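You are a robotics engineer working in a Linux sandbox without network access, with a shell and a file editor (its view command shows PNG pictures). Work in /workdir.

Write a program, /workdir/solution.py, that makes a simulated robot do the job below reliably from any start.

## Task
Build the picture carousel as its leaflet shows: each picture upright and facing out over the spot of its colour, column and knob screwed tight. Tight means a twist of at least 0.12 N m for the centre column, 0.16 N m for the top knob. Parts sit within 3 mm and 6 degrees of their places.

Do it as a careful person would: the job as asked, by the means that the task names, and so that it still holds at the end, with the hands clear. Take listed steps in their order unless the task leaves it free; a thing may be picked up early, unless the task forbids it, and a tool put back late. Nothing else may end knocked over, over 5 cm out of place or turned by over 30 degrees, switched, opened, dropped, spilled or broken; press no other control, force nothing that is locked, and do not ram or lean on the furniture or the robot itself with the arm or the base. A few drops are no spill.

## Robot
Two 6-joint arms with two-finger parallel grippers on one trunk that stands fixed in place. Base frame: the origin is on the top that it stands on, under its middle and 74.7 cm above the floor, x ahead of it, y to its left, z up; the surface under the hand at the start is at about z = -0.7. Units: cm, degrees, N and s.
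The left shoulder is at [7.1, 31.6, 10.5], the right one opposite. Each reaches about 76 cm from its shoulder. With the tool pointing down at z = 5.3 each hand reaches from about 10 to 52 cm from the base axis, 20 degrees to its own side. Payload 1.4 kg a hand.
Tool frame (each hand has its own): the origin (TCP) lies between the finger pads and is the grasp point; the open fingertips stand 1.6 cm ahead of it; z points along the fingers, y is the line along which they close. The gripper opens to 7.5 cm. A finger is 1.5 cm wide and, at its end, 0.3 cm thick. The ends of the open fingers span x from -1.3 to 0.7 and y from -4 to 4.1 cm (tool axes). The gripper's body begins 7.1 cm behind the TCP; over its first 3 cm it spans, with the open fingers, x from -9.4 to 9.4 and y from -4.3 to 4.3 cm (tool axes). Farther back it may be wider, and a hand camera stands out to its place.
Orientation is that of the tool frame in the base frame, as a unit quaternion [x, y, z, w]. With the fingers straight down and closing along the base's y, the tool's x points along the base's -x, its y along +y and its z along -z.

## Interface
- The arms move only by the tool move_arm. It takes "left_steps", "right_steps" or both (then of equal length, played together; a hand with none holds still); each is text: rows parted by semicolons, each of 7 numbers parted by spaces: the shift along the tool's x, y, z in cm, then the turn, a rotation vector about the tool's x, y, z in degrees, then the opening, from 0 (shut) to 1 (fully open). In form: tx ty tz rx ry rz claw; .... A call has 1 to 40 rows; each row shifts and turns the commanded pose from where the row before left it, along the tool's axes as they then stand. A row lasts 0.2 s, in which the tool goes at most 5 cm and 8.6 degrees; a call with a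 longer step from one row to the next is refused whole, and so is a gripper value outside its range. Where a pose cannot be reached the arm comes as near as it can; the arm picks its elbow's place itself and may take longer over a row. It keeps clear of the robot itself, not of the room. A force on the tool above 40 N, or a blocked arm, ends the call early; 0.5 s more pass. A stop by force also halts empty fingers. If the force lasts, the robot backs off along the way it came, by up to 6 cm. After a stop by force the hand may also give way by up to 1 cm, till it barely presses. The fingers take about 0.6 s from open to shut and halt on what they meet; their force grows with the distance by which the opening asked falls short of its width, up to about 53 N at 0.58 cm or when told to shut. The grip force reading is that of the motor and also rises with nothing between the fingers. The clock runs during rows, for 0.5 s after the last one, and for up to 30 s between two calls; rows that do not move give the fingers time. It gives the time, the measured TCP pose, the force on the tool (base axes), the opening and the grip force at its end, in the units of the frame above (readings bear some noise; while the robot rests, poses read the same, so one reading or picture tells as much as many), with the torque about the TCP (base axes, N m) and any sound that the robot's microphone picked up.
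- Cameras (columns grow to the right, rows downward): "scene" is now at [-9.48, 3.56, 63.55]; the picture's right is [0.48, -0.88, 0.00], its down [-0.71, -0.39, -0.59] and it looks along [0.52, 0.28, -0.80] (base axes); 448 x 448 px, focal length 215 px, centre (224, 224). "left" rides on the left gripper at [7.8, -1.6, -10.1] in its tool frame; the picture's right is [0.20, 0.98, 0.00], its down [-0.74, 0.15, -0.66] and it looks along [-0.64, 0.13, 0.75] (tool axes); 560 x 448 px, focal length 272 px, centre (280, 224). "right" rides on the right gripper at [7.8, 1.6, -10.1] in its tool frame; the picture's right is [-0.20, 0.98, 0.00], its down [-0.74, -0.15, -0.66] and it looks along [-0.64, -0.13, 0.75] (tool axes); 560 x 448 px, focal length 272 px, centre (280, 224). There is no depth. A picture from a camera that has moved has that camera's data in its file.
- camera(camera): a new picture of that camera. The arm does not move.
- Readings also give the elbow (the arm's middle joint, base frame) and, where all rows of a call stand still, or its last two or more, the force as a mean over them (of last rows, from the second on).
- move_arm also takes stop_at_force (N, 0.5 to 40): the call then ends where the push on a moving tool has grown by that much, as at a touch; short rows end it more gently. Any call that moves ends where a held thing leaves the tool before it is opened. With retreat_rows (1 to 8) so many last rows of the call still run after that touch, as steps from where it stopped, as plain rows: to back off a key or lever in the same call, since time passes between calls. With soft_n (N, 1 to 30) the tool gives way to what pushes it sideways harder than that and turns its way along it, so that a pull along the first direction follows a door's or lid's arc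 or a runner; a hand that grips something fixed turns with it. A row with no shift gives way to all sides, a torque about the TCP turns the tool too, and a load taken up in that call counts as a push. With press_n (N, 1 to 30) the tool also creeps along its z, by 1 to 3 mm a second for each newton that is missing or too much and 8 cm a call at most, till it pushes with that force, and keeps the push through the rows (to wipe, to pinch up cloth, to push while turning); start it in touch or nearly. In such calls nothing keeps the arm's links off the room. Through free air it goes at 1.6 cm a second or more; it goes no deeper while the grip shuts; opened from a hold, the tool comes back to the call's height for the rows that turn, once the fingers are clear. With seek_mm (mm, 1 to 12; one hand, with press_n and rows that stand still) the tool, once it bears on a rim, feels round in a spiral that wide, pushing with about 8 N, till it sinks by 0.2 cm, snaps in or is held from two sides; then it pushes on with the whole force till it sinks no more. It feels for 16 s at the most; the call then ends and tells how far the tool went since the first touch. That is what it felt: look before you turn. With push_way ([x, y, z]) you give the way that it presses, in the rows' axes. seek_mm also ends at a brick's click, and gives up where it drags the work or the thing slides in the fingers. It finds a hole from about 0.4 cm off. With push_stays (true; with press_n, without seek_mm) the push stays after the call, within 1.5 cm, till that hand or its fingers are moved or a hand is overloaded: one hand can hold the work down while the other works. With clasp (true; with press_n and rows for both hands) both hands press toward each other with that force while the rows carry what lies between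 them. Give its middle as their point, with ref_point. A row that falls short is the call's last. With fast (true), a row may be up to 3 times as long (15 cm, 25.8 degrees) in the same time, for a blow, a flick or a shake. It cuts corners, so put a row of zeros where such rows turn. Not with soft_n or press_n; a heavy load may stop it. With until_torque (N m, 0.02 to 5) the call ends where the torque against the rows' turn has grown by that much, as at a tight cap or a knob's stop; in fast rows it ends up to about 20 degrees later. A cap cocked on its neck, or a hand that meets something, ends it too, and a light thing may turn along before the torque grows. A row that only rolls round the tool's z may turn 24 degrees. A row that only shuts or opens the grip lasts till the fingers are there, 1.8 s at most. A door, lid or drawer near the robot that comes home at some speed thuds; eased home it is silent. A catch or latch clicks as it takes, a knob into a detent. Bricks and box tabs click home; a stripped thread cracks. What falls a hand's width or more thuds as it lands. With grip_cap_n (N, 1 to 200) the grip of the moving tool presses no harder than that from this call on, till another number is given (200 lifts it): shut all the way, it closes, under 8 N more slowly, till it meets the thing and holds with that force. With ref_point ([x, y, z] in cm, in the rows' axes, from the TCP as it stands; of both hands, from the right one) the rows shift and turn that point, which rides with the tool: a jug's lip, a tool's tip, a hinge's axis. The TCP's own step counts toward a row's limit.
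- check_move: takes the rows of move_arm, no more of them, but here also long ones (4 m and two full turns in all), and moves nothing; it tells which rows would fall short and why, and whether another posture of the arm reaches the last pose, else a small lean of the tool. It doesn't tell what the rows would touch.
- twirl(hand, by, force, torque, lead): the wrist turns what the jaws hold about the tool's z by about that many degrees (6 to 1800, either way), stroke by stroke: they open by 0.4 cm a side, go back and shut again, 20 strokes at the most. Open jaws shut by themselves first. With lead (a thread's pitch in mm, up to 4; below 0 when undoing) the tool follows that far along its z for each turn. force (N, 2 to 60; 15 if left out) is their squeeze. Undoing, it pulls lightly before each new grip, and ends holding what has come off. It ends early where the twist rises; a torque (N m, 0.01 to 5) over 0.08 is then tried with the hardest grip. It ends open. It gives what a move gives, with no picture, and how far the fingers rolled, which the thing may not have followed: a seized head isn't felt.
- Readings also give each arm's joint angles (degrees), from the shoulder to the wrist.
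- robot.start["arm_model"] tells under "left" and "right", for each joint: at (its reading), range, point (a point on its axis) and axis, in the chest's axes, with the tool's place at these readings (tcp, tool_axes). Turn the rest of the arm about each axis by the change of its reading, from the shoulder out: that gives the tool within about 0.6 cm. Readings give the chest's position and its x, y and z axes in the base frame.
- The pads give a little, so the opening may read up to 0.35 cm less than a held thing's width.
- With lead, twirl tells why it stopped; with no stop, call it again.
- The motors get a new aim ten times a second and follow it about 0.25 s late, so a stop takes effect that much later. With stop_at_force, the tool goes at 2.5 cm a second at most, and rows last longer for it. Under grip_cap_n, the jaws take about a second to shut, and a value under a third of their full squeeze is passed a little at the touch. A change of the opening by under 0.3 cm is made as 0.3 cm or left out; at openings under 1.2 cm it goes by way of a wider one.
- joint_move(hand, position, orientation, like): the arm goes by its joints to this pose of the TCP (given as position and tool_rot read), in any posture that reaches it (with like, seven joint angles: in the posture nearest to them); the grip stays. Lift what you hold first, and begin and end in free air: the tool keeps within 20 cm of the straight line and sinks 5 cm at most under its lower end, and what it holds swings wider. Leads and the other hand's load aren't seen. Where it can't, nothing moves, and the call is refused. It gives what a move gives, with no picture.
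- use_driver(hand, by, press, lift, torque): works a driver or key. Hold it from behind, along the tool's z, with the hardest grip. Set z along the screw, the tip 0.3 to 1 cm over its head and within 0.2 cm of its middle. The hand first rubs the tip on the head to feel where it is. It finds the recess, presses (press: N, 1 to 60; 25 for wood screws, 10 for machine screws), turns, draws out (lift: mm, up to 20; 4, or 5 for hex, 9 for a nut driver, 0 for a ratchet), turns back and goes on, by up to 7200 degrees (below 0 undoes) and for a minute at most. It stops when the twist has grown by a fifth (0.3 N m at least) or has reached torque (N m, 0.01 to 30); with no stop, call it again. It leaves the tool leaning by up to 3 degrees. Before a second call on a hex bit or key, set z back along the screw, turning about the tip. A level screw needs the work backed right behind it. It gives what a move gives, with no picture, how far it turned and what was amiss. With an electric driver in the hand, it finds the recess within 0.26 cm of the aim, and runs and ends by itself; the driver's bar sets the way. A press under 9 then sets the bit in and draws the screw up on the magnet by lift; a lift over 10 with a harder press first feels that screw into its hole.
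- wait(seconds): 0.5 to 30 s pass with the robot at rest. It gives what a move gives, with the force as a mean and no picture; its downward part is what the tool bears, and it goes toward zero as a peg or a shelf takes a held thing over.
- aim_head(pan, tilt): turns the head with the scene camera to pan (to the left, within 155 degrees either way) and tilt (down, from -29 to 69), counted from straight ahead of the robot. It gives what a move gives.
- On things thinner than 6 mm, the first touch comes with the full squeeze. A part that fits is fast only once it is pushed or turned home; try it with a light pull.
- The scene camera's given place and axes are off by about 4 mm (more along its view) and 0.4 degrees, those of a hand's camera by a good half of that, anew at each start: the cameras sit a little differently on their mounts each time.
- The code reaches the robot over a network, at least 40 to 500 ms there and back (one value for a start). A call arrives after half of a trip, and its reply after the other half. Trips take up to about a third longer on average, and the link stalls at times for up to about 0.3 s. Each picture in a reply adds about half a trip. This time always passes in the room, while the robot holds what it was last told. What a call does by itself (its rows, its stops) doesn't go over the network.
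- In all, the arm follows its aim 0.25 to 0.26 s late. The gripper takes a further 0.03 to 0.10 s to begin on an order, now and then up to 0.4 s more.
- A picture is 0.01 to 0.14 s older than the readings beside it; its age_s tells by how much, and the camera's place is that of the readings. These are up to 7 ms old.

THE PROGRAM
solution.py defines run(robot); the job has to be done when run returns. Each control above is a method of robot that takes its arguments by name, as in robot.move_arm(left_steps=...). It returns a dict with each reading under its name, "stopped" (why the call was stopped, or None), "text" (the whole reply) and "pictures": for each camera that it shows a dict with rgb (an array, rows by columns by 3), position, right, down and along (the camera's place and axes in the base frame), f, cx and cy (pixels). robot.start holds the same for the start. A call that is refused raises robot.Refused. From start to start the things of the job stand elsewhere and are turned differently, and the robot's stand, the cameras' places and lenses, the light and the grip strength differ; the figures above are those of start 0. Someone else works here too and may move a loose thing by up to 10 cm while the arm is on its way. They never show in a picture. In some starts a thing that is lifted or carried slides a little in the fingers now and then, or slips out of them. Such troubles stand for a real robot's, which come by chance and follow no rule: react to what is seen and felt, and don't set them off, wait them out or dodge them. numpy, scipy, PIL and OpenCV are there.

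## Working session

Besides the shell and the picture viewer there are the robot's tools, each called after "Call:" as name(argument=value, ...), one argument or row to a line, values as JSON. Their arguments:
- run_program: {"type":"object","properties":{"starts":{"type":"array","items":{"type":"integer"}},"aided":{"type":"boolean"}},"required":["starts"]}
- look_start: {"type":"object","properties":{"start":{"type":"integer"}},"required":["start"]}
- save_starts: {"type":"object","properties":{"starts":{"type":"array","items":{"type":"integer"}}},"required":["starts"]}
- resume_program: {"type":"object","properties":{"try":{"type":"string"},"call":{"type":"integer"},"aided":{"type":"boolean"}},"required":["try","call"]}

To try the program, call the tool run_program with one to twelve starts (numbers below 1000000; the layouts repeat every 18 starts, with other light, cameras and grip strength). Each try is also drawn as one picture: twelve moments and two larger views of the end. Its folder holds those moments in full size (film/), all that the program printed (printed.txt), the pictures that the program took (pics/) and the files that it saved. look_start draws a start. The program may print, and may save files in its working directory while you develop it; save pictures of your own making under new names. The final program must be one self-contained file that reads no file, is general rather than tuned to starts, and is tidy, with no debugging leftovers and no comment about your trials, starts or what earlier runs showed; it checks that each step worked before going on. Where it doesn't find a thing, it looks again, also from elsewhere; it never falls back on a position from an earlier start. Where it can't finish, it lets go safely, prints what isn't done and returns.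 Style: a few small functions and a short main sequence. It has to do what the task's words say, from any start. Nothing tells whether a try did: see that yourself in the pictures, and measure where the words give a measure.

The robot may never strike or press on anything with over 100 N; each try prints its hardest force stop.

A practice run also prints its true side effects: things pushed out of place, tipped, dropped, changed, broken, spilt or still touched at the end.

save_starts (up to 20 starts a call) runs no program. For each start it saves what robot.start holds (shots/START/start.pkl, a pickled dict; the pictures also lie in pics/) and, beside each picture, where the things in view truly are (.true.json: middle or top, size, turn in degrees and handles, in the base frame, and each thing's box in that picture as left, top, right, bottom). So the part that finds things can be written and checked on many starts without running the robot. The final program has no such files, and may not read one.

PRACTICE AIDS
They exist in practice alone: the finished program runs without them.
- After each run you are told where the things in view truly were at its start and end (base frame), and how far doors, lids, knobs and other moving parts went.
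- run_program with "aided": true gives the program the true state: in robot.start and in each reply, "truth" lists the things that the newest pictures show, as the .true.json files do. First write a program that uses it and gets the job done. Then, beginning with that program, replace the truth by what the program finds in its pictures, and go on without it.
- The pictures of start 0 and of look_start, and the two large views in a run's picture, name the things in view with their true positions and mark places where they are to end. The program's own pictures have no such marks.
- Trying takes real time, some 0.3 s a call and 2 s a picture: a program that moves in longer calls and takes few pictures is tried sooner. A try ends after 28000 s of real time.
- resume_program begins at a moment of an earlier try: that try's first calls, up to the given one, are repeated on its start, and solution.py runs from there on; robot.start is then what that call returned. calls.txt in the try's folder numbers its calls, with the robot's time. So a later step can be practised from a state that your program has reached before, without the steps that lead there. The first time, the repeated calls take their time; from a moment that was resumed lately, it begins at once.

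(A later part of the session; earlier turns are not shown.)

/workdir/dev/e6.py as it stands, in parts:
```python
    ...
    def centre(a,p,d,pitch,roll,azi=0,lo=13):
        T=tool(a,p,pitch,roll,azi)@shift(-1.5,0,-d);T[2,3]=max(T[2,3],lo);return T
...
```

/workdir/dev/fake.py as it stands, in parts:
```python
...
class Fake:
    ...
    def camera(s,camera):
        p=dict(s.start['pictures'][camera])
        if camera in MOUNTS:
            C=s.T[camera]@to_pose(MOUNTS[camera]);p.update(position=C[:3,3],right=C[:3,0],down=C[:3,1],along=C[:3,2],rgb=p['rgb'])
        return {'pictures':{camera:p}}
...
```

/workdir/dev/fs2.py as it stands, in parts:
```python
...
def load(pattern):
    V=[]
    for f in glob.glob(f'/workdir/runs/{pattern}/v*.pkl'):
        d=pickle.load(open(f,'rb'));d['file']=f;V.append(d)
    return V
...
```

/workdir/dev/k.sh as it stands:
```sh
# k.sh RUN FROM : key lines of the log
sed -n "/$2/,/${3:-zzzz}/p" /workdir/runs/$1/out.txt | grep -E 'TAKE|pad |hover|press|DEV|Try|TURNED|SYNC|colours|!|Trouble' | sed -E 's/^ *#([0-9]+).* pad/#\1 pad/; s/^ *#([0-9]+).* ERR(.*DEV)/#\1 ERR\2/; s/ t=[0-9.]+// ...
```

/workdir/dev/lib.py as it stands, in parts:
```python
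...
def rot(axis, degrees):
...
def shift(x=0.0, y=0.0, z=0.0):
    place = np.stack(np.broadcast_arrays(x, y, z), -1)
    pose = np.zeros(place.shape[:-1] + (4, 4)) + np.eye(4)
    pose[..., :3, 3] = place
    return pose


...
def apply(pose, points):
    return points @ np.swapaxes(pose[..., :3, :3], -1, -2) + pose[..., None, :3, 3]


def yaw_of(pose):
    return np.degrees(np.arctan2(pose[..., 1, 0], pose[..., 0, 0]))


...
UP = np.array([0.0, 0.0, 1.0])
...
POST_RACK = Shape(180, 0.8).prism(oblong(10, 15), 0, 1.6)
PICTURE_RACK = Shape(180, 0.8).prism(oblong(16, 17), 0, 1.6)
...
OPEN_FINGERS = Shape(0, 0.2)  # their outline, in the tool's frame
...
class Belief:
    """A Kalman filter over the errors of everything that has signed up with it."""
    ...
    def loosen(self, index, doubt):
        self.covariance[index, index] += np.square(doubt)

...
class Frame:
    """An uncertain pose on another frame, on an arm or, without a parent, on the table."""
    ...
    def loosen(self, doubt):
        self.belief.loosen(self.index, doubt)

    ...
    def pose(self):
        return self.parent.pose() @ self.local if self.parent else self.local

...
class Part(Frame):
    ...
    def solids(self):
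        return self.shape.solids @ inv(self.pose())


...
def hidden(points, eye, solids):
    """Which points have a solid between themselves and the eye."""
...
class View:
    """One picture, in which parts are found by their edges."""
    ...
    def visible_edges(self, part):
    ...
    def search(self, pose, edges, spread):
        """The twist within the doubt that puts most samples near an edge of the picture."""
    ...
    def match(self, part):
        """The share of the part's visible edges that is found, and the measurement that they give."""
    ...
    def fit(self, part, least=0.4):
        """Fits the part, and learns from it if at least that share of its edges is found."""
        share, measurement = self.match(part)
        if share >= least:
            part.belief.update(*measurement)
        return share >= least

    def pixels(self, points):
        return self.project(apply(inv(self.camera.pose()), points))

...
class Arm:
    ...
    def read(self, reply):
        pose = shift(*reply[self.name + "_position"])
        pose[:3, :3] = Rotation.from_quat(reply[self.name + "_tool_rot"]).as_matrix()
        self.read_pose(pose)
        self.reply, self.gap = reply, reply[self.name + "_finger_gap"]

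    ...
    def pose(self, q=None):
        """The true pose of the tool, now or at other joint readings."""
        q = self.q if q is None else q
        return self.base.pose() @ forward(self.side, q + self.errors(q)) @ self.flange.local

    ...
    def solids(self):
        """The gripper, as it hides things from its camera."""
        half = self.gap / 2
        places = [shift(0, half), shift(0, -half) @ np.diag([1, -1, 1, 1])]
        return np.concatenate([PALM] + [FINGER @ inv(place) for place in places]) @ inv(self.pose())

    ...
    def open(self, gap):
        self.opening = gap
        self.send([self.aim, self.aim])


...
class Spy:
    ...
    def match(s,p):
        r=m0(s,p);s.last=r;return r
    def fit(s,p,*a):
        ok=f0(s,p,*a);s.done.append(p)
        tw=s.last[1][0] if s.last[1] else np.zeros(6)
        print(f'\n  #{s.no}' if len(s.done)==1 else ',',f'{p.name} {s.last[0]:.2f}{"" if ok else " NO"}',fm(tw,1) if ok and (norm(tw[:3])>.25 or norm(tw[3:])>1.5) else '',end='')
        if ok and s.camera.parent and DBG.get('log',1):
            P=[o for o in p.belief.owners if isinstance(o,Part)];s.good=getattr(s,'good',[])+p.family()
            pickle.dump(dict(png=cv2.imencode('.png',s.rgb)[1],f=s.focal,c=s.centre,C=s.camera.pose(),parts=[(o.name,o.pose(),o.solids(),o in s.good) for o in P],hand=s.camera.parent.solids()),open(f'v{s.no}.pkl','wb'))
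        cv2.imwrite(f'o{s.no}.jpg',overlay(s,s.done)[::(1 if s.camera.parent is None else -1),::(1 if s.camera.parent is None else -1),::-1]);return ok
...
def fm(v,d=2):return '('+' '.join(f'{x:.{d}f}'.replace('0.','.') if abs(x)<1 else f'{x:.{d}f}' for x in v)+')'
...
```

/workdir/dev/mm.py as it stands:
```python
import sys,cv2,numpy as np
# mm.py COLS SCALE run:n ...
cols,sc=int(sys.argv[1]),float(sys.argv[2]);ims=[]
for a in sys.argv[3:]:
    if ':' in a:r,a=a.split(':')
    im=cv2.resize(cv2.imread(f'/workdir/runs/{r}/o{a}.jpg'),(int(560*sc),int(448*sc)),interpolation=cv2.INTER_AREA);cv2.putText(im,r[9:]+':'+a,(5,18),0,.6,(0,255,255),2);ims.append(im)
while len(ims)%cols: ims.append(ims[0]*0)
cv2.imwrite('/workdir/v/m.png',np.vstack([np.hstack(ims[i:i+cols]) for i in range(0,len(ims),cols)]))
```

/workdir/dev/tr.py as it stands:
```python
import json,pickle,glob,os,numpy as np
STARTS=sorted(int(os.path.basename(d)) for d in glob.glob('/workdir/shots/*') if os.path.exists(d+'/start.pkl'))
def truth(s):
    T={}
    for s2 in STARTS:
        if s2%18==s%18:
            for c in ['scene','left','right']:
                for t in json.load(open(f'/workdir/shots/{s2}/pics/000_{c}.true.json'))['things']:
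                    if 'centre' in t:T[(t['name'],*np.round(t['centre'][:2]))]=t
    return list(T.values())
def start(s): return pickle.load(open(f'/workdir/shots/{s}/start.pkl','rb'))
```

View /workdir/v/m.png

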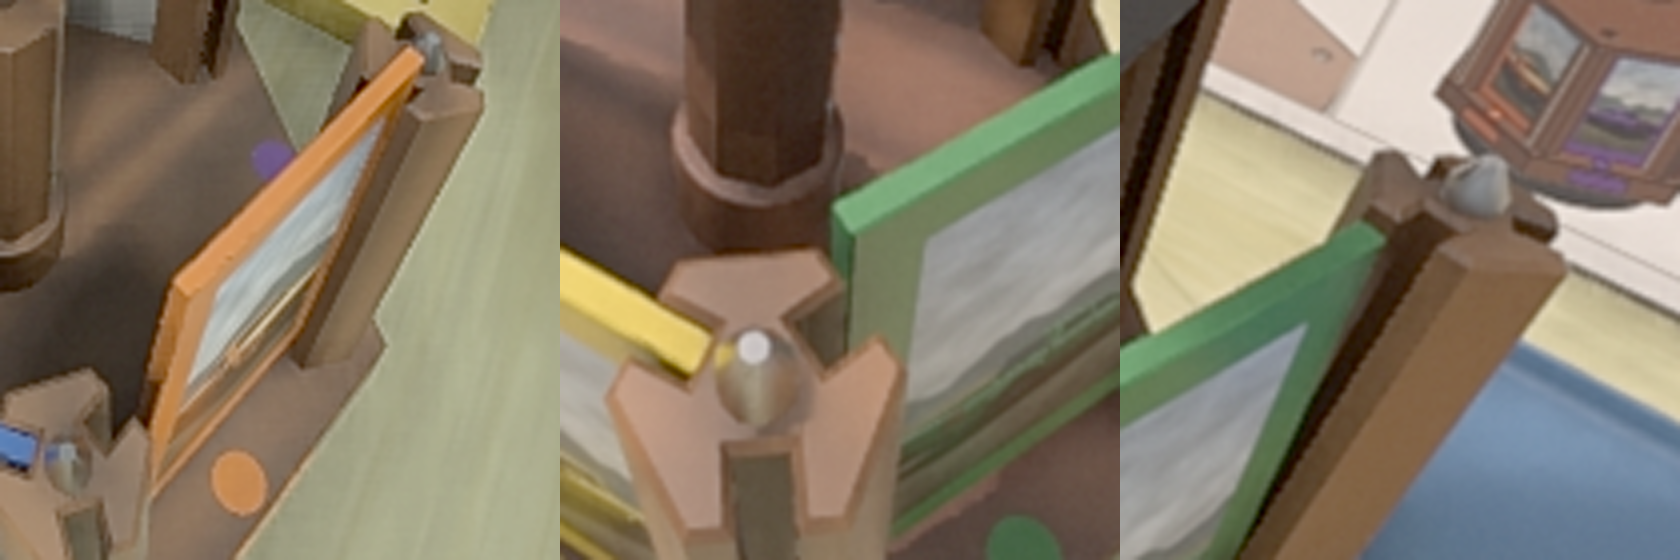

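```bash
cd /workdir; for s in 3 5 7 48; do echo == $s; sed -n '/TAKE pict/,/TAKE roof/p' runs/032_start$s/out.txt | grep -E 'TAKE pict|hover|press|DEV' | sed -E 's/^ *#([0-9]+).* ERR(.*)DEV.*/#\1 \2/; s/ t=[0-9.]+//; s/(dip \([^)]*\) \([^)]*\)) F -?[0-9]+ \([^)]*\) feel.*/\1/; s/(dip \([^)]*\) \([^)]*\)).* feel (\([^)]*\)).*/\1 FEEL \2/; s/(press \([^)]*\) \([^)]*\)).*/\1/; s/ +/ /g' | tr '\n' ' ' | sed 's/TAKE picture/\n/g; s/  */ /g' | cut -c1-420; echo; done
```

```text
== 3

 call=407 right pitch 25 [31, -8, 122, 49, 68, -52] hover (.02 .09 .88) (-0 1 -1) F -2 MOVED turntable (-.1 .2 .2) -1 tilt 5 dip (-.65 -.45 -.28) (-0 1 -1) FEEL (-.09 -.03 -.12) hover (.08 .09 1.09) (-1 2 0) F 2 MOVED turntable (.0 .1 .1) -1 tilt 5 dip (-.57 -.37 -.42) (-1 1 0) FEEL (.15 .03 -.21) hover (.07 .05 1.62) (-1 2 1) F 0 dip (-.09 -.06 -1.94) (1 -2 1) FEEL (-.09 -.06 -1.94) press (.17 -.15 -9.05) (1 -2 0) #
 call=464 left pitch 25 [54, 49, 44, 66, 75, -35] hover (-.13 .00 .70) (-0 -2 -0) F 2 dip (-.01 -.12 -1.32) (-0 4 -0) FEEL (-.01 -.12 -1.32) press (-.20 -.19 -8.71) (-0 4 -0) #132 (.03 .00 -.11) z 1.85 tilt 0 0 
 call=509 left pitch 15 [49, 38, 62, 69, 81, -41] hover (-.12 -.06 .68) (0 -1 -0) F 0 dip (.06 -.13 -1.46) (0 4 -0) FEEL (.06 -.13 -1.46) press (-.08 -.22 -8.71) (0 5 -1) #144 (.06 .06 -.21) z 1.85 tilt 0 0 
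 call=552 left pitch 15 [69, 39, 60, 67, 85, -22] hover (-.17 .04 .64) (-0 -1 0) F -1 dip (-.01 -.01 -1.52) (0 4 0) FEEL (-.01 -.01 -1.52) press (-.03 -.15 -8.74) (0 4 -0) #156 (-.03 .01 -.17) z 1.85 tilt 0 0 
 call=596 left pitch 15 [63, 19, 90, 57, 84, -27] hover (-.11 -.04 .90) (-1 -2 -0) F 2 dip (.06 -.61 -1.13) (1 3 -0) FEEL (.06 -.61 -1.13) press (.07 -.22 -7.74) (1 2 -0) press (.06 -.25 -7.84) (1 2 -0) press (.07 -.27 -7.95) (1 2 -0) #168 (.13 -.02 -.17) z 2.85 tilt 3 0 
 call=639 left pitch 15 [56, 27, 79, 61, 82, -34] hover (-.07 .11 .84) (-0 -2 1) F 1 MOVED turntable (-.1 -.2 .2) 0 tilt 4 dip (.67 -.45 -.18) (-1 1 1) FEEL (.20 .22 -.22) hover (-.13 .05 .74) (-0 -2 0) F 1 dip (.03 .00 -1.28) (1 3 0) FEEL (.03 .00 -1.28) press (.66 .36 -8.83) (1 2 -1) #182 (-.35 -.21 .22) z 1.85 tilt 0 0 

== 5

 call=452 right pitch 15 [19, -16, 126, 59, 74, -71] hover (.16 .08 .85) (-0 1 -0) F -2 dip (-.07 -.20 -1.36) (-1 -3 0) FEEL (-.07 -.20 -1.36) press (-.07 -.36 -8.72) (-1 -3 1) #132 (-.12 .12 .56) z 1.85 tilt 0 0 
 call=503 right pitch 15 [49, -18, 128, 53, 78, -40] hover (.08 -.03 .94) (0 1 -0) F -2 dip (-.09 -.08 -1.51) (-1 -3 -0) FEEL (-.09 -.08 -1.51) press (.17 -.40 -8.91) (-1 -4 -0) #144 (-.06 .14 .49) z 1.85 tilt 0 0 
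 call=532 left pitch 20 [54, 56, 32, 79, 76, -33] hover (-.05 -.03 .84) (-0 -1 1) F 0 dip (.09 .02 -1.44) (1 3 1) FEEL (.09 .02 -1.44) press (-.22 .03 -8.65) (2 3 1) #153 (-.07 -.05 .78) z 1.85 tilt 0 0 
 call=601 right pitch 15 [27, -30, 135, 63, 75, -63] hover (.07 .03 1.28) (1 2 0) F 2 dip (-.17 .01 -1.43) (-1 -2 0) FEEL (-.17 .01 -1.43) press (-.12 -.24 -8.59) (-1 -3 0) #169 (-.07 .05 .89) z 1.85 tilt 0 0 
 call=653 right pitch 15 [15, -2, 115, 58, 74, -75] hover (.13 .01 .91) (0 1 0) F 2 dip (-.04 .06 -1.52) (-1 -3 0) FEEL (-.04 .06 -1.52) press (.40 -.11 -8.69) (-1 -4 0) #184 (-.08 .05 -.12) z 1.85 tilt 0 0 
 call=704 right pitch 15 [38, -8, 120, 53, 76, -51] hover (.08 .00 .99) (0 1 -0) F 1 dip (-.12 .01 -1.57) (-1 -3 0) FEEL (-.12 .01 -1.57) press (.26 -.25 -8.78) (-1 -4 0) #198 (-.03 .03 .55) z 1.85 tilt 0 0 

== 7

 call=429 right pitch 15 [5, -19, 129, 64, 73, -77] hover (.10 -.00 .99) (-1 2 0) F 1 dip (-.07 -.00 -1.47) (-1 -3 -0) FEEL (-.07 -.00 -1.47) press (.19 -.13 -8.75) (-1 -4 0) #129 (-.04 .19 .41) z 1.85 tilt 0 0 
 call=457 left pitch 20 [74, 44, 53, 60, 82, -19] hover (.01 .10 .83) (-0 -1 -0) F 1 MOVED turntable (.0 -.2 .2) 1 tilt 4 dip (1.10 -.42 -.30) (-0 -1 -0) FEEL (.10 .21 -.12) hover (-.07 -.03 1.21) (-1 -2 0) F 3 dip (.03 .01 -1.39) (-0 2 0) FEEL (.03 .01 -1.39) press (-.15 -.12 -8.86) (-0 2 0) #139 (-.07 -.06 .04) z 1.85 tilt 0 0 
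 call=542 right pitch 15 [20, 0, 114, 56, 74, -62] hover (.10 -.05 .76) (0 1 0) F 0 dip (.03 -.10 -1.65) (-0 -4 0) FEEL (.03 -.10 -1.65) press (.20 -.27 -8.80) (-0 -4 0) #157 (-.06 .13 .15) z 1.85 tilt 0 0 
 call=580 left pitch 35 [76, 51, 44, 46, 78, -15] hover (-.01 .05 .61) (0 -1 -0) F 0 dip (.66 -.19 .06) (0 -1 -0) FEEL (.24 .36 .09) hover (-.19 -.03 1.42) (-1 -2 -0) F 2 dip (-.19 -.33 -1.43) (1 2 -0) FEEL (-.19 -.33 -1.43) press (.05 -.49 -7.89) (0 1 -0) press (-.04 -.47 -7.97) (0 1 -0) press (-.16 -.52 -8.08) (-0 1 -0) #168 (.07 -.09 -.39) z 2.65 tilt 1 0 
 call=636 right pitch 15 [5, -3, 116, 66, 102, 103] hover (-.05 -.12 .86) (1 -1 0) F 2 MOVED turntable (.0 -.2 .2) 3 tilt 4 dip (.21 .01 -.31) (-0 0 0) FEEL (.28 .58 -.15) hover (-.17 .02 1.32) (2 -2 1) F -1 dip (.08 .26 -.29) (-0 1 1) FEEL (.19 .15 -.35) hover (-.12 -.11 1.45) (2 -2 -0) F 2 MOVED turntable (.0 -.2 .2) 0 tilt 4 dip (.17 -.51 -.47) (-2 1 -0) FEEL (.10 -.02 -.29) hover (-.10 -.20 1.01) (2 -2 0) F 2 MOV
 call=842 right pitch 15 [27, -12, 124, 56, 75, -54] hover (.11 .09 .90) (-1 1 -0) F 2 MOVED turntable (-.1 .1 .2) 0 tilt 4 dip (-.04 -.67 -.57) (-1 -2 0) FEEL (.09 .03 -.14) hover (.23 .07 1.62) (-1 3 -0) F 2 dip (.04 .03 -1.34) (0 -2 0) FEEL (.04 .03 -1.34) press (-.04 -.13 -8.88) (0 -3 0) #215 (-.02 .04 .60) z 1.85 tilt 0 0 

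== 48

 call=455 left pitch 20 [32, -5, 119, 55, 75, -52] hover (-.02 .14 .74) (-1 -2 0) F 1 dip (.60 -.28 .15) (0 0 -0) FEEL (.15 .34 .17) hover (-.17 .11 .77) (-1 -2 -0) F 2 dip (.00 -.02 -1.36) (2 4 -0) FEEL (.00 -.02 -1.36) press (-.01 -.03 -8.44) (2 4 -0) press (-.03 .00 -8.52) (2 4 -0) #132 (.15 .06 .26) z 1.75 tilt 0 0 
 call=519 left pitch 20 [19, -27, 134, 66, 73, -66] hover (-.16 .07 .67) (-0 -2 0) F 2 dip (.04 .01 -1.36) (1 5 0) FEEL (.04 .01 -1.36) press (.13 -.03 -8.46) (1 5 -0) press (.16 -.05 -8.57) (1 5 0) #144 (-.01 -.08 .46) z 1.75 tilt 0 0 
 call=563 left pitch 20 [9, 1, 112, 62, 72, -76] hover (-.10 .12 .91) (-1 -3 1) F -1 dip (.16 .06 -1.34) (1 5 1) FEEL (.16 .06 -1.34) press (.10 -.16 -8.55) (0 4 0) #156 (.03 -.07 -.00) z 1.75 tilt 0 0 
 call=607 left pitch 20 [41, -17, 129, 55, 76, -43] hover (-.05 .04 .86) (-1 -2 1) F -1 dip (.15 -.04 -1.41) (1 5 0) FEEL (.15 -.04 -1.41) press (-.06 -.08 -8.56) (1 5 1) #168 (.03 .02 .20) z 1.75 tilt 0 0 
 call=654 left pitch 20 [25, 6, 107, 58, 73, -59] hover (-.08 .04 .78) (-1 -2 -0) F -1 MOVED turntable (.1 -.2 .2) -1 tilt 4 dip (.24 -.82 .07) (-1 1 -1) FEEL (.17 -.22 .18) hover (-.31 -.01 1.74) (-2 -6 -0) F 1 dip (.02 -.27 -1.29) (1 4 -1) FEEL (.02 -.27 -1.29) press (.10 -.30 -7.56) (0 2 -1) press (.09 -.25 -7.65) (0 2 -1) press (.05 -.23 -7.80) (0 3 -1) #183 (-.14 -.07 .16) z 2.45 tilt 8 0 
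 call=715 left pitch 20 [13, -12, 124, 63, 72, -73] hover (-.07 .05 .90) (-1 -3 -0) F -1 dip (.11 -.10 -1.35) (2 4 -0) FEEL (.11 -.10 -1.35) press (.36 .42 -8.75) (3 4 -1) #196 (-.47 -.62 .78) z 1.75 tilt 0 0 
```

```bash
cd /workdir; cat dev/zoom.py; head -30 dev/fs2.py; cat dev/fake.py | head -60; grep -n 'hover' -B1 runs/032_start7/out.txt | grep '#' | grep pict | sed -E 's/^[0-9]+- +//' | cut -c1-5 | tr '\n' ' '
```

```text
# zoom.py NAME HALF SCALE run:n ... : raw crop round the part nearest the camera, with its believed edges beside it
from lib import *
import glob
name,h,sc=sys.argv[1],int(sys.argv[2]),float(sys.argv[3]);ims=[]
for a in sys.argv[4:]:
    r,n=a.split(':');d=pickle.load(open(f'/workdir/runs/{r}/v{n}.pkl','rb'));C=d['C']
    P=min([p[1] for p in d['parts'] if p[0]==name],key=lambda P:norm((P-C)[:3,3]));S=globals()[name.upper()]
    X=apply(inv(C)@P,S.edges[:,0]);u=X[:,:2]/X[:,2:]*d['f']+d['c'];c=(u.min(0)+u.max(0))/2
    M=np.c_[-sc*np.eye(2),sc*(c+h)];im=cv2.warpAffine((255*(cv2.imdecode(d['png'],1)[...,::-1]/255)**.75).astype(np.uint8),M,(int(2*h*sc),)*2,flags=cv2.INTER_CUBIC)
    for x in u@M[:,:2]+M[:,2]:cv2.circle(im,tuple((x*16).round().astype(int).tolist()),14,(0,0,255),-1,cv2.LINE_AA,4)
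    ims.append(im)
cv2.imwrite('/workdir/v/m.png',np.hstack(ims))
from lib import *
import glob,inspect
def load(pattern):
    V=[]
    for f in glob.glob(f'/workdir/runs/{pattern}/v*.pkl'):
        d=pickle.load(open(f,'rb'));d['file']=f;V.append(d)
    return V
def mkview(d):
    if 'v' not in d:
        e=View.edges_across;View.edges_across=lambda s,a:0
        d['v']=View(dict(rgb=cv2.imdecode(d['png'],1),f=d['f'],cx=d['c'][0]+.5,cy=d['c'][1]+.5),None,None);View.edges_across=e
        d['v'].dx=d['v'].dx;d['v'].rgb=None
    return d['v']
def fitshape(V,name,builder,keys=None,far=34,nuis=(.05,.05,.04,.1,.1,.3),sel=lambda P:True):
    init={k:v.default for k,v in inspect.signature(builder).parameters.items()}
    keys=keys or list(init);x=np.array([init[k] for k in keys],float);n=len(keys)
    mk=lambda x:builder(**{**init,**dict(zip(keys,x))})
    for span in (5,3,2,2):
        S=mk(x);E0=S.edges;dE=[];cnt=0;sh=[]
        for e in np.eye(n):
            E1=mk(x+e*1e-6).edges;s=1e-6
            if E1.shape!=E0.shape:E1=mk(x-e*1e-6).edges;s=-1e-6
            dE.append((E1[:,0]-E0[:,0])/s if E1.shape==E0.shape else 0*E0[:,0])
        A=np.eye(n)*.5;b=np.zeros(n)
        for d in V:
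          for i,(nm,P,_,good) in enumerate(d['parts']):
            C=d['C']
            if nm!=name or not good or norm(C[:3,3]-P[:3,3])>far or not sel(P):continue
            v=mkview(d);E=moved(P,E0);T=inv(C)@P
            sight=unit(C[:3,3]-E[:,0]);f=(E[:,2:]*sight[:,None]).sum(2)>0;bend=(E[:,2]*E[:,3]).sum(1)
# kinematic stand-in for the robot: perfect arm, every fit succeeds without change
sys.path.insert(0,"/workdir/dev")
from tr import start as _start
class Fake:
    class Refused(Exception):pass
    def __init__(s,n):
        s.start=_start(n);s.r=dict(s.start,text='');s.T={}
        for h in MOUNTS:
            s.T[h]=shift(*s.r[h+'_position']);s.T[h][:3,:3]=Rotation.from_quat(s.r[h+'_tool_rot']).as_matrix()
    def reply(s):
        for h,T in s.T.items():s.r[h+'_position']=T[:3,3];s.r[h+'_tool_rot']=Rotation.from_matrix(T[:3,:3]).as_quat()
        return dict(s.r)
    def move_arm(s,**k):
        s.r['time']+=.7
        for h in MOUNTS:
            for row in filter(None,k.get(h+'_steps','').split(';')):
                v=np.array(row.split(),float);s.T[h]=s.T[h]@to_pose(v[:6]);s.r[h+'_finger_gap']=v[6]*7.5;s.r['time']+=.2
        return s.reply()
    def joint_move(s,**k):return s.reply()
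    def camera(s,camera):
        p=dict(s.start['pictures'][camera])
        if camera in MOUNTS:
            C=s.T[camera]@to_pose(MOUNTS[camera]);p.update(position=C[:3,3],right=C[:3,0],down=C[:3,1],along=C[:3,2],rgb=p['rgb'])
        return {'pictures':{camera:p}}
STICTION[:]=0
_m=View.match
View.match=lambda s,p:_m(s,p) if s.camera.parent is None else (.9,(np.zeros(6),np.zeros((6,6)),p.jacobian(),np.eye(6)))
def grip(arm,part,*a,**k): arm.open(0)
STIFFNESS*=1000
def stroke(arm,way,f):
    arm.move(way);DBG['k']=DBG.get('k',0)+1;print(' s',len(way),end='');return .5*(DBG['k']%6==0)
def touch(*a):pass
def is_gripped(*a):return True
def height_over(*a):return -1
def tell_colours(b,p,x):next(inspect(b,p));return dict(zip(COLOURS,range(6) if p is b.turntable else [2,1,5,0,4,3]))
_rs=restore
def restore(r):
    b,e=_rs(r)
    for a in b.arms:a.lag*=0
    return b,e
#128  #136  #138  #156  #165  #167  #176  #178  #180  #182  #184  #186  #188  #192  #194  #196  #212  #214  
```

```bash
cd /workdir/dev; cat > wd.py <<'E'
from lib import *
import re
SH={'post rack':POST_RACK,'picture rack':PICTURE_RACK,'fingers':OPEN_FINGERS}
def world(r,n):
    d=pickle.load(open(f'/workdir/runs/{r}/v{n}.pkl','rb'));B=Belief();cam=Frame(B,None,d['C'],np.zeros(6))
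    P=[Part(B,nm,SH.get(nm) or globals()[nm.upper()],None,T,np.zeros(6)) for nm,T,_,_ in d['parts'] if nm!='fingers']
    cov=lambda pts,c:hidden(pts,d['C'][:3,3],np.concatenate([p.solids() for p in P]+[d['hand']]))
    return View(dict(rgb=cv2.imdecode(d['png'],1),f=d['f'],cx=d['c'][0]+.5,cy=d['c'][1]+.5),cam,cov),P
def hovers(r,name='picture'):
    L=open(f'/workdir/runs/{r}/out.txt').read().split('\n')
    return [(int(re.search(r'#(\d+)',a)[1]),b) for a,b in zip(L,L[1:]) if 'hover' in b and name in a and '#' in a]
def crop(v,parts,centre,h,sc,draw=True):
    c=v.pixels(centre[None])[0];M=np.c_[-sc*np.eye(2),sc*(c+h)];im=cv2.warpAffine((255*(v.rgb[...,::-1]/255)**.65).astype(np.uint8),M,(int(2*h*sc),)*2,flags=cv2.INTER_CUBIC)
    for p in parts if draw else []:
        for x in v.pixels(apply(p.pose(),v.visible_edges(p)[:,0]))@M[:,:2]+M[:,2]:cv2.circle(im,tuple((x*16).round().astype(int).tolist()),16,(255,255,0),-1,cv2.LINE_AA,4)
    return im
def sheet(ims,cols):
    while len(ims)%cols: ims.append(ims[0]*0)
    cv2.imwrite('/workdir/v/m.png',np.vstack([np.hstack(ims[i:i+cols]) for i in range(0,len(ims),cols)]))
E
python3 - <<'E'
from wd import *
for s in (1,2,3,5,7,48):
  r=f'032_start{s}'
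  for n,l in hovers(r)[:8]:
    v,P=world(r,n);T=[p for p in P if p.name=='turntable'][0].pose()
    pic=max([p for p in P if p.name=='picture'],key=lambda p:p.pose()[2,3])
    k=round(yaw_of(inv(T)@pic.pose())/60);M=T@rot('z',60*k)@shift(0,-5.72,10.45)
    posts=sorted(sorted([p for p in P if p.name=='post'],key=lambda p:norm((p.pose()-M)[:2,3]))[:2],key=lambda p:norm((p.pose()-v.camera.pose())[:2,3]))
    o=''
    for p in posts:
        a=apply(inv(M)@p.pose(),9.7*UP)[0];p.loosen([.02,.02,.02,2,2,2]);sh,m=v.match(p);v.fit(p,.2);o+=f' x{a[0]:+.0f} {sh:.2f} '+fm((apply(inv(M)@p.pose(),9.7*UP)[0]-a)[:2])+f'{m[0][5]:.0f}'
    print(s,n,o,re.search(r'dip (\([^)]*\))',l)[1])
E
```

```text
1 127  x-3 0.58 (.10 -.06)-0 x+3 0.60 (.07 .02)0 (.03 .05 -1.38)
1 139  x-3 0.63 (.01 .01)-1 x+3 0.59 (-.04 -.01)0 (.09 .02 -1.15)
1 151  x-3 0.61 (-.00 .02)1 x+3 0.66 (-.08 .01)1 (.14 -.24 -.13)
1 154  x-3 0.60 (-.00 -.02)0 x+3 0.63 (.34 .01)-0 (.27 -.14 -.16)
1 156  x-3 0.60 (.02 .01)0 x+3 0.60 (.16 .01)0 (.31 -.22 -.14)
1 170  x-3 0.48 (.81 -.93)-3 x+3 0.64 (-.16 .04)1 (.41 -.26 -.24)
1 172  x-3 0.50 (.57 -.76)-2 x+3 0.66 (.09 .01)0 (.25 -.27 -.30)
1 174  x-3 0.54 (.81 -.46)-1 x+3 0.71 (.10 .01)1 (-.01 -.23 -.22)
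2 121  x-3 0.68 (-.00 -.01)-2 x+3 0.74 (.02 .01)0 (-.53 -.52 -.79)
2 129  x-3 0.69 (-.01 -.04)-1 x+3 0.66 (.04 -.00)0 (.10 -.06 -1.34)
2 145  x-3 0.69 (-.10 -.01)-0 x+3 0.68 (.02 -.03)-0 (-.01 .12 -1.42)
2 153  x-3 0.59 (-.04 -.03)-0 x+3 0.79 (.12 .04)-0 (.04 -.13 -1.51)
2 169  x-3 0.65 (-.01 -.00)-1 x+3 0.70 (-.12 -.02)2 (.05 -.01 -1.45)
2 181  x-3 0.66 (.40 -.64)-0 x+3 0.67 (-.10 .03)1 (.52 .03 .00)
2 184  x-3 0.59 (.26 -.32)2 x+3 0.61 (.10 .02)1 (.48 -.30 .05)
2 186  x-3 0.50 (.22 -.28)-2 x+3 0.58 (-.11 .03)1 (.73 -.19 .08)
3 119  x+3 0.58 (.00 -.02)1 x-3 0.70 (.02 .07)0 (-.65 -.45 -.28)
3 121  x+3 0.54 (.00 -.03)0 x-3 0.67 (.04 .08)0 (-.57 -.37 -.42)
3 123  x+3 0.50 (.01 -.04)-0 x-3 0.68 (.04 .07)1 (-.09 -.06 -1.94)
3 131  x-3 0.55 (-.01 -.03)-1 x+3 0.69 (-.01 .02)-0 (-.01 -.12 -1.32)
3 143  x-3 0.67 (-.00 -.01)-1 x+3 0.65 (.05 .03)1 (.06 -.13 -1.46)
3 155  x-3 0.65 (-.02 -.01)1 x+3 0.69 (-.09 -.03)1 (-.01 -.01 -1.52)
3 167  x-3 0.66 (-.11 -.03)-0 x+3 0.56 (.00 .00)1 (.06 -.61 -1.13)
3 179  x-3 0.69 (.40 -.89)0 x+3 0.64 (.08 .00)1 (.67 -.45 -.18)
5 131  x+3 0.65 (.01 .02)-0 x-3 0.76 (-.11 .02)-1 (-.07 -.20 -1.36)
5 143  x+3 0.61 (-.05 -.01)1 x-3 0.74 (-.11 .03)-1 (-.09 -.08 -1.51)
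5 152  x-3 0.50 (.01 -.02)-0 x+3 0.57 (.18 .00)0 (.09 .02 -1.44)
5 168  x+3 0.60 (-.04 .02)2 x-3 0.71 (-.00 .02)-1 (-.17 .01 -1.43)
5 183  x+3 0.60 (-.00 .04)0 x-3 0.75 (-.13 .01)-0 (-.04 .06 -1.52)
5 197  x+3 0.72 (-.04 .01)-1 x-3 0.73 (.12 .06)-1 (-.12 .01 -1.57)
7 128  x+3 0.71 (.04 -.04)0 x-3 0.74 (.03 .01)-1 (-.07 -.00 -1.47)
7 136  x-3 0.56 (-.03 -.01)-0 x+3 0.63 (-.02 .02)-0 (1.10 -.42 -.30)
7 138  x-3 0.58 (-.03 -.02)1 x+3 0.65 (-.00 .03)1 (.03 .01 -1.39)
7 156  x+3 0.73 (.12 .02)-0 x-3 0.76 (-.01 .04)-1 (.03 -.10 -1.65)
7 165  x-3 0.57 (.06 -.16)-0 x+3 0.68 (.18 -.03)1 (.66 -.19 .06)
7 167  x-3 0.57 (.07 -.14)-0 x+3 0.76 (.05 -.02)2 (-.19 -.33 -1.43)
7 176  x-3 0.63 (-.17 -.65)2 x+3 0.68 (-.22 -.10)-2 (.21 .01 -.31)
7 178  x-3 0.69 (.35 -.74)1 x+3 0.77 (-.18 -.07)-1 (.08 .26 -.29)
48 128  x-3 0.55 (-.06 -.03)-1 x+3 0.66 (-.02 .05)-0 (.60 -.28 .15)
48 131  x-3 0.56 (-.05 -.05)-2 x+3 0.66 (.00 .04)-0 (.00 -.02 -1.36)
48 143  x-3 0.55 (.12 .02)-1 x+3 0.63 (.02 .00)0 (.04 .01 -1.36)
48 155  x-3 0.47 (.01 -.04)-0 x+3 0.61 (.23 .12)1 (.16 .06 -1.34)
48 167  x-3 0.49 (.12 .05)1 x+3 0.70 (-.08 -.03)1 (.15 -.04 -1.41)
48 180  x-3 0.49 (.02 .01)-1 x+3 0.67 (.32 -.03)2 (.24 -.82 .07)
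48 182  x-3 0.47 (-.02 .03)-0 x+3 0.61 (.32 .00)2 (.02 -.27 -1.29)
48 195  x-3 0.62 (.73 -1.12)0 x+3 0.66 (.02 .04)1 (.11 -.10 -1.35)
```

```bash
cd /workdir; sed -n '/TAKE glide/,$p' runs/032_start6/out.txt | cut -c1-330 | head -16; echo ...; grep -n -B7 -A12 'held thing' runs/032_start6/out.txt | cut -c1-300; echo; grep -B3 -A10 'held thing' runs/032_start48/out.txt | cut -c1-250
```

```text
TAKE glide t=104.6 call=44 left pitch 20 [46, 52, 51, 52, 86, -5]
  #19 tray 0.65 (-.1 .3 -.1 .1 .2 .3), glide 0.84  m8.4 m2.2 m0.3
  #20 tray 0.62 , glide 0.87  m0.7
  #21 tray 0.56 , glide 0.78  pad 0.47 (-.16 .01) gap 1.25
  #22 glide 0.65 
  #23 foot 0.44 , glide 0.63  ERR (-.11 -.00 .12) z 4.35 tilt 5 0
  #24 foot 0.44 , glide 0.67  ERR (-.10 -.01 .12) z 4.35 tilt 5 0 m2.6 m1.7 m0.8 m0.5
  #25 foot 0.45 (.0 -.0 -.1 .0 -.0 -2.4), glide 0.67  ERR (-.04 .04 .02) z 2.95 tilt 1 0 m2.1 m1.0 m0.5
  #26 foot 0.44 , glide 0.66  ERR (-.08 .03 .09) z 2.85 tilt 2 0 m0.3
   hover (.14 -.11 .98) (-1 -1 -0) F 1 dip (-.11 -.10 .00) (-0 -0 -1) F 4 (-.11 -.10 .00) (.17 -.17 .04) (.15 -.19 .08) (.22 .07 .04) (.12 -.12 .06) (.17 -.00 .05) (-.39 -.74 .06) (.22 .15 .05) feel (.22 .15 .05) (-0 -0 0) F 4
  #27 foot 0.43 , glide 0.71  ERR (-.11 .02 .09) z 2.75 tilt 1 0 m3.6 m2.1 m1.3 m0.8 m0.4
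  #28 foot 0.42 , glide 0.70  ERR (-.06 .07 .07) z 2.75 tilt 1 0 m1.6 m0.8
  #29 foot 0.46 (.1 -.0 .0 -.0 -.1 -2.0), glide 0.73  ERR (-.03 .05 .02) z 2.85 tilt 1 0 m1.0
   hover (.12 -.00 .91) (-1 -1 -3) F -1 dip (-.03 .04 -.05) (-1 -0 -3) F 3 (-.03 .04 -.05) (.45 -.05 -.03) (.04 -.33 .01) (.16 .04 -.02) (.03 -.08 -.02) (.12 .08 -.01) (-.11 -.34 -.02) (.05 .01 .02) feel (.05 .01 .02) (-0 -0 -0) F 6
  #30 foot 0.43 , glide 0.66  ERR (-.05 .00 .06) z 2.75 tilt 1 0 m4.0 m0.7
  #31 foot 0.45 , glide 0.69  ERR (-.02 .04 .06) z 2.85 tilt 1 0 m1.5 m0.9 m0.4
...
99-  #72 foot 0.58 , glide 0.65  ERR (-.04 .09 .09) z 4.75 tilt 5 0
100-  #73 foot 0.57 , glide 0.65  ERR (-.04 .09 .08) z 4.75 tilt 5 0 m1.7 m1.4 m0.6 m0.4
101-  #74 foot 0.56 , glide 0.71  ERR (.02 .04 .11) z 2.65 tilt 1 0 m1.1
102-   hover (.05 -.09 .80) (-1 -1 2) F -1 dip (-.12 .04 .05) (-0 0 2) F 4 (-.12 .04 .05) (.30 -.11 .06) (.21 -.11 .10) (.10 -.00 .02) (.06 -.18 .08) (.10 .00 .06) (.01 -.29 .08) (.23 .16 .07) feel (.23 .16 .07) (0 -0 -0) F 6
103-  #75 foot 0.55 , glide 0.64  ERR (-.06 .08 .11) z 2.95 tilt 2 0 m5.5 m2.7 m0.9 m0.7
104-  #76 foot 0.53 , glide 0.08 NO  ERR (-.00 -.08 1.14) z 1.95 tilt 0 0 m1.1
105-   hover (.35 -.20 1.14) (-1 -2 -1) F -1
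106:   ! move_arm stopped in row 1 (left hand): the held thing left the tool; the commanded pose is now the measured oneTrying again, since the left arm was stopped.
107-
108-  #77 picture rack 0.63 (-.3 .1 .3 .1 .1 .1), turntable 0.60 , roof 0.67 , post rack 0.56 , foot 0.65 (.5 .2 -.5 -.0 -.0 .2), tray 0.65 (-.8 .6 1.1 .0 -.1 -.4), column 0.58 (3.5 2.4 -3.3 .0 .0 .8)Trying again, since the glide is out of reach.
109-
110-  #78 picture rack 0.64 (-.3 .1 .4 .1 .1 -.0), turntable 0.59 , roof 0.67 , post rack 0.55 , foot 0.66 (.3 .1 -.4 -.0 -.0 -.0), tray 0.69 (-.8 .3 1.0 .0 -.1 -.2), column 0.57 (3.8 2.5 -3.6 .0 .0 .8)Trying again, since the glide is out of reach.
111-
112-  #79 picture rack 0.64 (-.3 .1 .4 .1 .1 .1), turntable 0.59 , roof 0.67 , post rack 0.56 , foot 0.67 (.3 .1 -.4 -.0 .0 .1), tray 0.70 (-.7 .2 .8 .0 -.1 -.1), column 0.57 (4.0 2.6 -3.7 .0 .0 .7)<run_path>.Trouble: the glide is out of reach
113-

  #40 turntable 0.78  m0.4
  #41 turntable 0.67  pad 2.72 (-.06 -.11) gap 2.7
  #42 turntable 0.71 
   ! move_arm stopped in row 4 (left hand): the held thing left the tool; the commanded pose is now the measured oneTrying again, since the left arm was stopped.

  #43 picture rack 0.62 , turntable 0.45 (-8.9 3.8 -.6 -.0 .1 77.1), roof 0.66 (.3 .4 -.4 .0 -.0 .1), post rack 0.71 , foot 0.88 (.0 .3 -.4 -.0 .0 .3), tray 0.74 (-.5 -.4 .7 -.1 -.1 -1.0), column 0.66 (1.2 1.4 -1.4 .0 .0 3.2)
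TAKE turntable t=220.2 call=130 left pitch 10 [-79, 9, 115, 46, 91, -7]
  #44 turntable 0.80  m1.3 m0.4
  #45 turntable 0.78  m0.5
  #46 turntable 0.68  pad 2.72 (-.09 -.19) gap 2.7
  #47 turntable 0.72 (-.2 .0 -1.4 .2 -.8 .1)
  #48 turntable 0.75  ERR (.17 .08 .06) z 6.85 tilt 12 0
  #49 turntable 0.74  ERR (.17 .11 -.03) z 6.15 tilt 10 0
  #50 turntable 0.74  ERR (.16 .11 -.03) z 6.15 tilt 10 0 m3.8 m0.8
```

```bash
cd /workdir; python3 dev/mm.py 3 0.95 032_start6:26 74 76; sed -n '1,/TAKE glide/p' runs/032_start6/out.txt | cut -c1-260
```

```text
  #0 picture rack 0.61 (-.0 .0 .5 .2 .3 -.1), tray 0.75 (.0 -.0 .3 -.1 -.2 .0), leaflet 0.87 (-1.2 4.7 .1 -.4 3.3 1.2)
  #1 picture rack 0.63 , turntable 0.60 (-.0 -.0 -.9 -.2 .1 -.1), roof 0.67 (.0 .0 -.7 -.0 -.0 -.0), post rack 0.55 (-.1 -.1 -.3 -.2 -.2 -.0), foot 0.60 (.0 .0 -1.0 -.0 .0 .2), tray 0.77 , column 0.42 NO 
  #3 column 0.68 (-.0 -.0 1.1 1.9 -1.7 -.1)
  #4 leaflet 0.83 (-.4 4.9 .2 -.0 -.1 -.9)
  #5 fingers 0.82 (-.2 .1 -.2 -.1 .1 .1), turntable 0.74 (-1.2 -.1 -.1 -1.2 -.1 .3), foot 0.53 , roof 0.91 , post rack 0.65 
  #6 fingers 0.82 , turntable 0.82 (.1 -.2 -.1 -.1 -.0 -.1), foot 0.49 NO , post rack 0.66 , tray 0.71 
  #7 fingers 0.85 , roof 0.82 (-.2 -.2 .1 -.1 .0 -.1)
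  #8 fingers 0.81 , turntable 0.80 , roof 0.87 , post rack 0.64 
  #9 fingers 0.71 , foot 0.54 , post rack 0.64 , tray 0.63 
  #10 fingers 0.78 , roof 0.80 , turntable 0.70 , post rack 0.60 
  #11 fingers 0.85 , turntable 0.78 , foot 0.54 , roof 0.85 , post rack 0.63 , tray 0.68 
  #12 fingers 0.74 (.2 .4 -.0 -.3 -.0 -.1), picture rack 0.68 (.2 1.4 -.1 1.3 -3.2 2.7), tray 0.74 (.1 -.2 .2 -.3 -.3 -.1)
  #13 fingers 0.71 , picture rack 0.71 , tray 0.75 
  #14 fingers 0.86 , foot 0.53 (.4 -.1 -.0 -.1 -.1 .2), turntable 0.74 (-.0 .2 .3 .4 .4 -.1), roof 0.74 , post rack 0.58 
  #15 fingers 0.78 , picture rack 0.73 , foot 0.52 , post rack 0.54 , tray 0.68 (-.2 -.0 .2 -.1 -.3 -.0)
  #16 fingers 0.77 , turntable 0.83 (-.3 -.1 .0 -.1 .6 .3), roof 0.77 
  #17 fingers 0.77 , foot 0.56 , turntable 0.69 , roof 0.66 (-.1 .3 -.1 -.1 -.0 .0), post rack 0.54 
  #18 fingers 0.75 , picture rack 0.72 , turntable 0.63 (.1 .4 -.1 -.1 .1 .0), foot 0.46 NO , roof 0.63 (-.1 .7 -.2 -.1 .0 .0), post rack 0.49 NO , tray 0.65 
SAVE cal call 44 t 104.6

TAKE glide t=104.6 call=44 left pitch 20 [46, 52, 51, 52, 86, -5]
```

View /workdir/v/m.png

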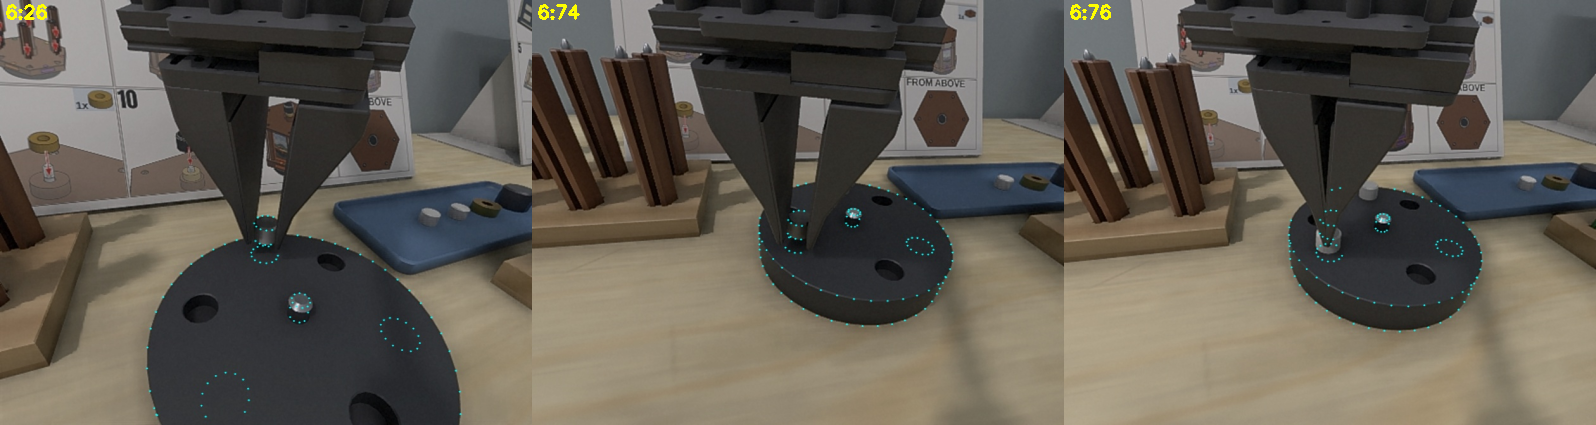

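```bash
cd /workdir; python3 dev/mm.py 3 0.95 032_start48:42 47 48; python3 - <<'E'
import re,glob,numpy as np
for f in sorted(glob.glob('/workdir/runs/0[23]*/out.txt')):
    held=None;cnt=0;o=[]
    for l in open(f):
        if l.startswith('TAKE'):name=l.split()[1];held=None
        if held:
            m=re.search(r'#(\d+).*'+held+r' [01]\.\d+ \(([^)]*)\)',l)
            if m:
                t=np.array(m[2].split(),float)
                if np.linalg.norm(t[:3])>.45 or np.linalg.norm(t[3:5])>4:o.append(f'#{m[1]} {held} ({m[2]})')
            if 'DEV' in l or 'TURNED' in l or l.startswith('SAVE'):held=None
        if ' gap ' in l:held=name;cnt+=1
    if cnt>3:print(f.split('/')[3],cnt,'; '.join(o[:4]))
E
```

```text
Traceback (most recent call last):
  File "<stdin>", line 12, in <module>
NameError: name 'name' is not defined
```

View /workdir/v/m.png

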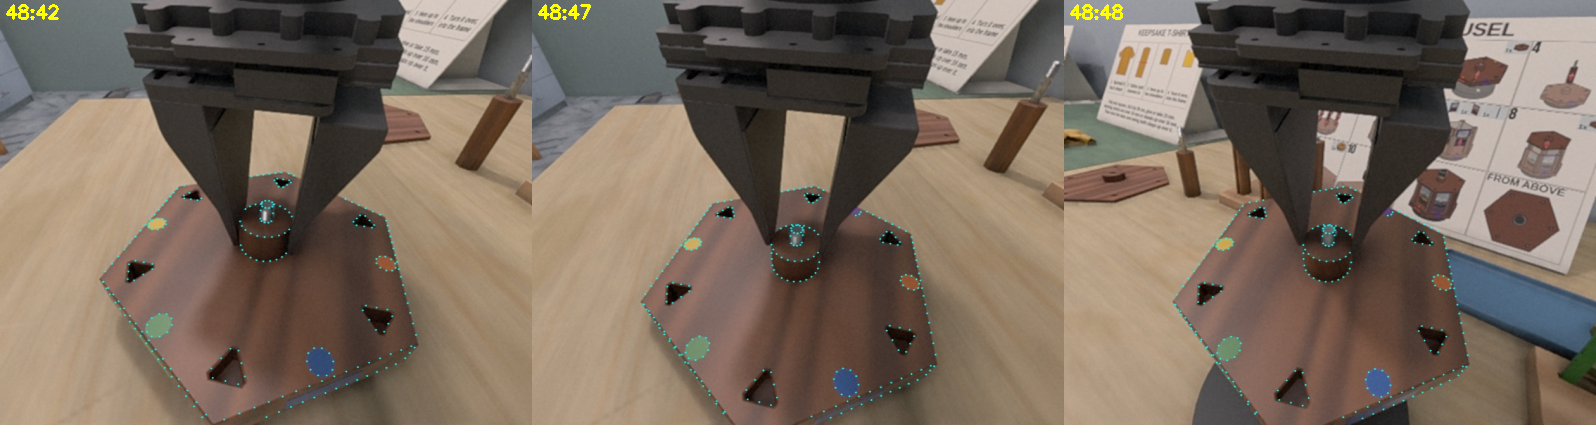

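```bash
cd /workdir; cat > dev/sl.py <<'E'
import re,glob,sys,numpy as np
for f in sorted(glob.glob(f'/workdir/runs/{sys.argv[1]}*/out.txt')):
    held=name=None;cnt=0;o=[]
    for l in open(f):
        if l.startswith('TAKE'):name=l.split()[1];held=None
        if held:
            m=re.search(r'#(\d+).*'+held+r' [01]\.\d+ \(([^)]*)\)',l)
            if m:
                t=np.array(m[2].split(),float)
                if np.linalg.norm(t[:3])>.45 or np.linalg.norm(t[3:5])>4:o.append(f'#{m[1]} {held} ({m[2]})')
            if 'DEV' in l or 'TURNED' in l or l.startswith('SAVE'):held=None
        if ' gap ' in l:held=name;cnt+=1
    if cnt>3:print(f.split('/')[3],cnt,'; '.join(o[:4]))
E
python3 dev/sl.py '0[23]'
```

```text
020_start10 4 
022_start10 9 
023_start10 6 
024_start10 9 
026_start1 5 
026_start14 5 
026_start4 4 
026_start48 4 
026_start7 4 
030_start1 5 #59 column (-7.7 3.6 1.6 -.0 -.0 -38.2)
030_start10 27 #115 picture (-.5 .1 -.1 .9 3.1 -.5); #212 collar (-.1 -.1 .5 2.0 .1 .1)
030_start14 24 #138 picture (-.5 .1 -.1 .8 3.5 -.6)
030_start4 4 
030_start7 26 #93 post (.0 -.2 .5 1.5 .5 1.5)
032_start1 18 
032_start2 22 
032_start3 24 #46 turntable (.3 -.1 .0 -3.1 -5.3 .5); #168 picture (-.0 .0 .9 -1.5 .3 -1.5); #204 knob (-.1 .0 .0 -2.4 4.5 -.2)
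032_start4 4 
032_start48 24 #43 turntable (-8.9 3.8 -.6 -.0 .1 77.1); #47 turntable (-.2 .0 -1.4 .2 -.8 .1); #144 picture (-.0 -.0 .5 .8 -.1 .7); #183 picture (-.0 .0 .9 -1.6 .3 -2.1)
032_start5 26 #45 turntable (.6 -.2 .1 -3.2 -12.6 -4.5); #84 post (.2 .1 -.4 .6 -.8 -.1); #93 post (.0 -.7 -.4 -4.8 -.3 .0); #132 picture (.0 -.0 .7 1.0 .0 -.6)
032_start7 26 #129 picture (.0 -.0 .5 .5 .0 -.4); #168 picture (-.0 -.0 .5 1.2 .4 -2.3); #215 picture (.0 -.0 .7 .7 -.0 -.1); #239 collar (-.1 -.0 .5 -.1 -1.1 -.0)
```

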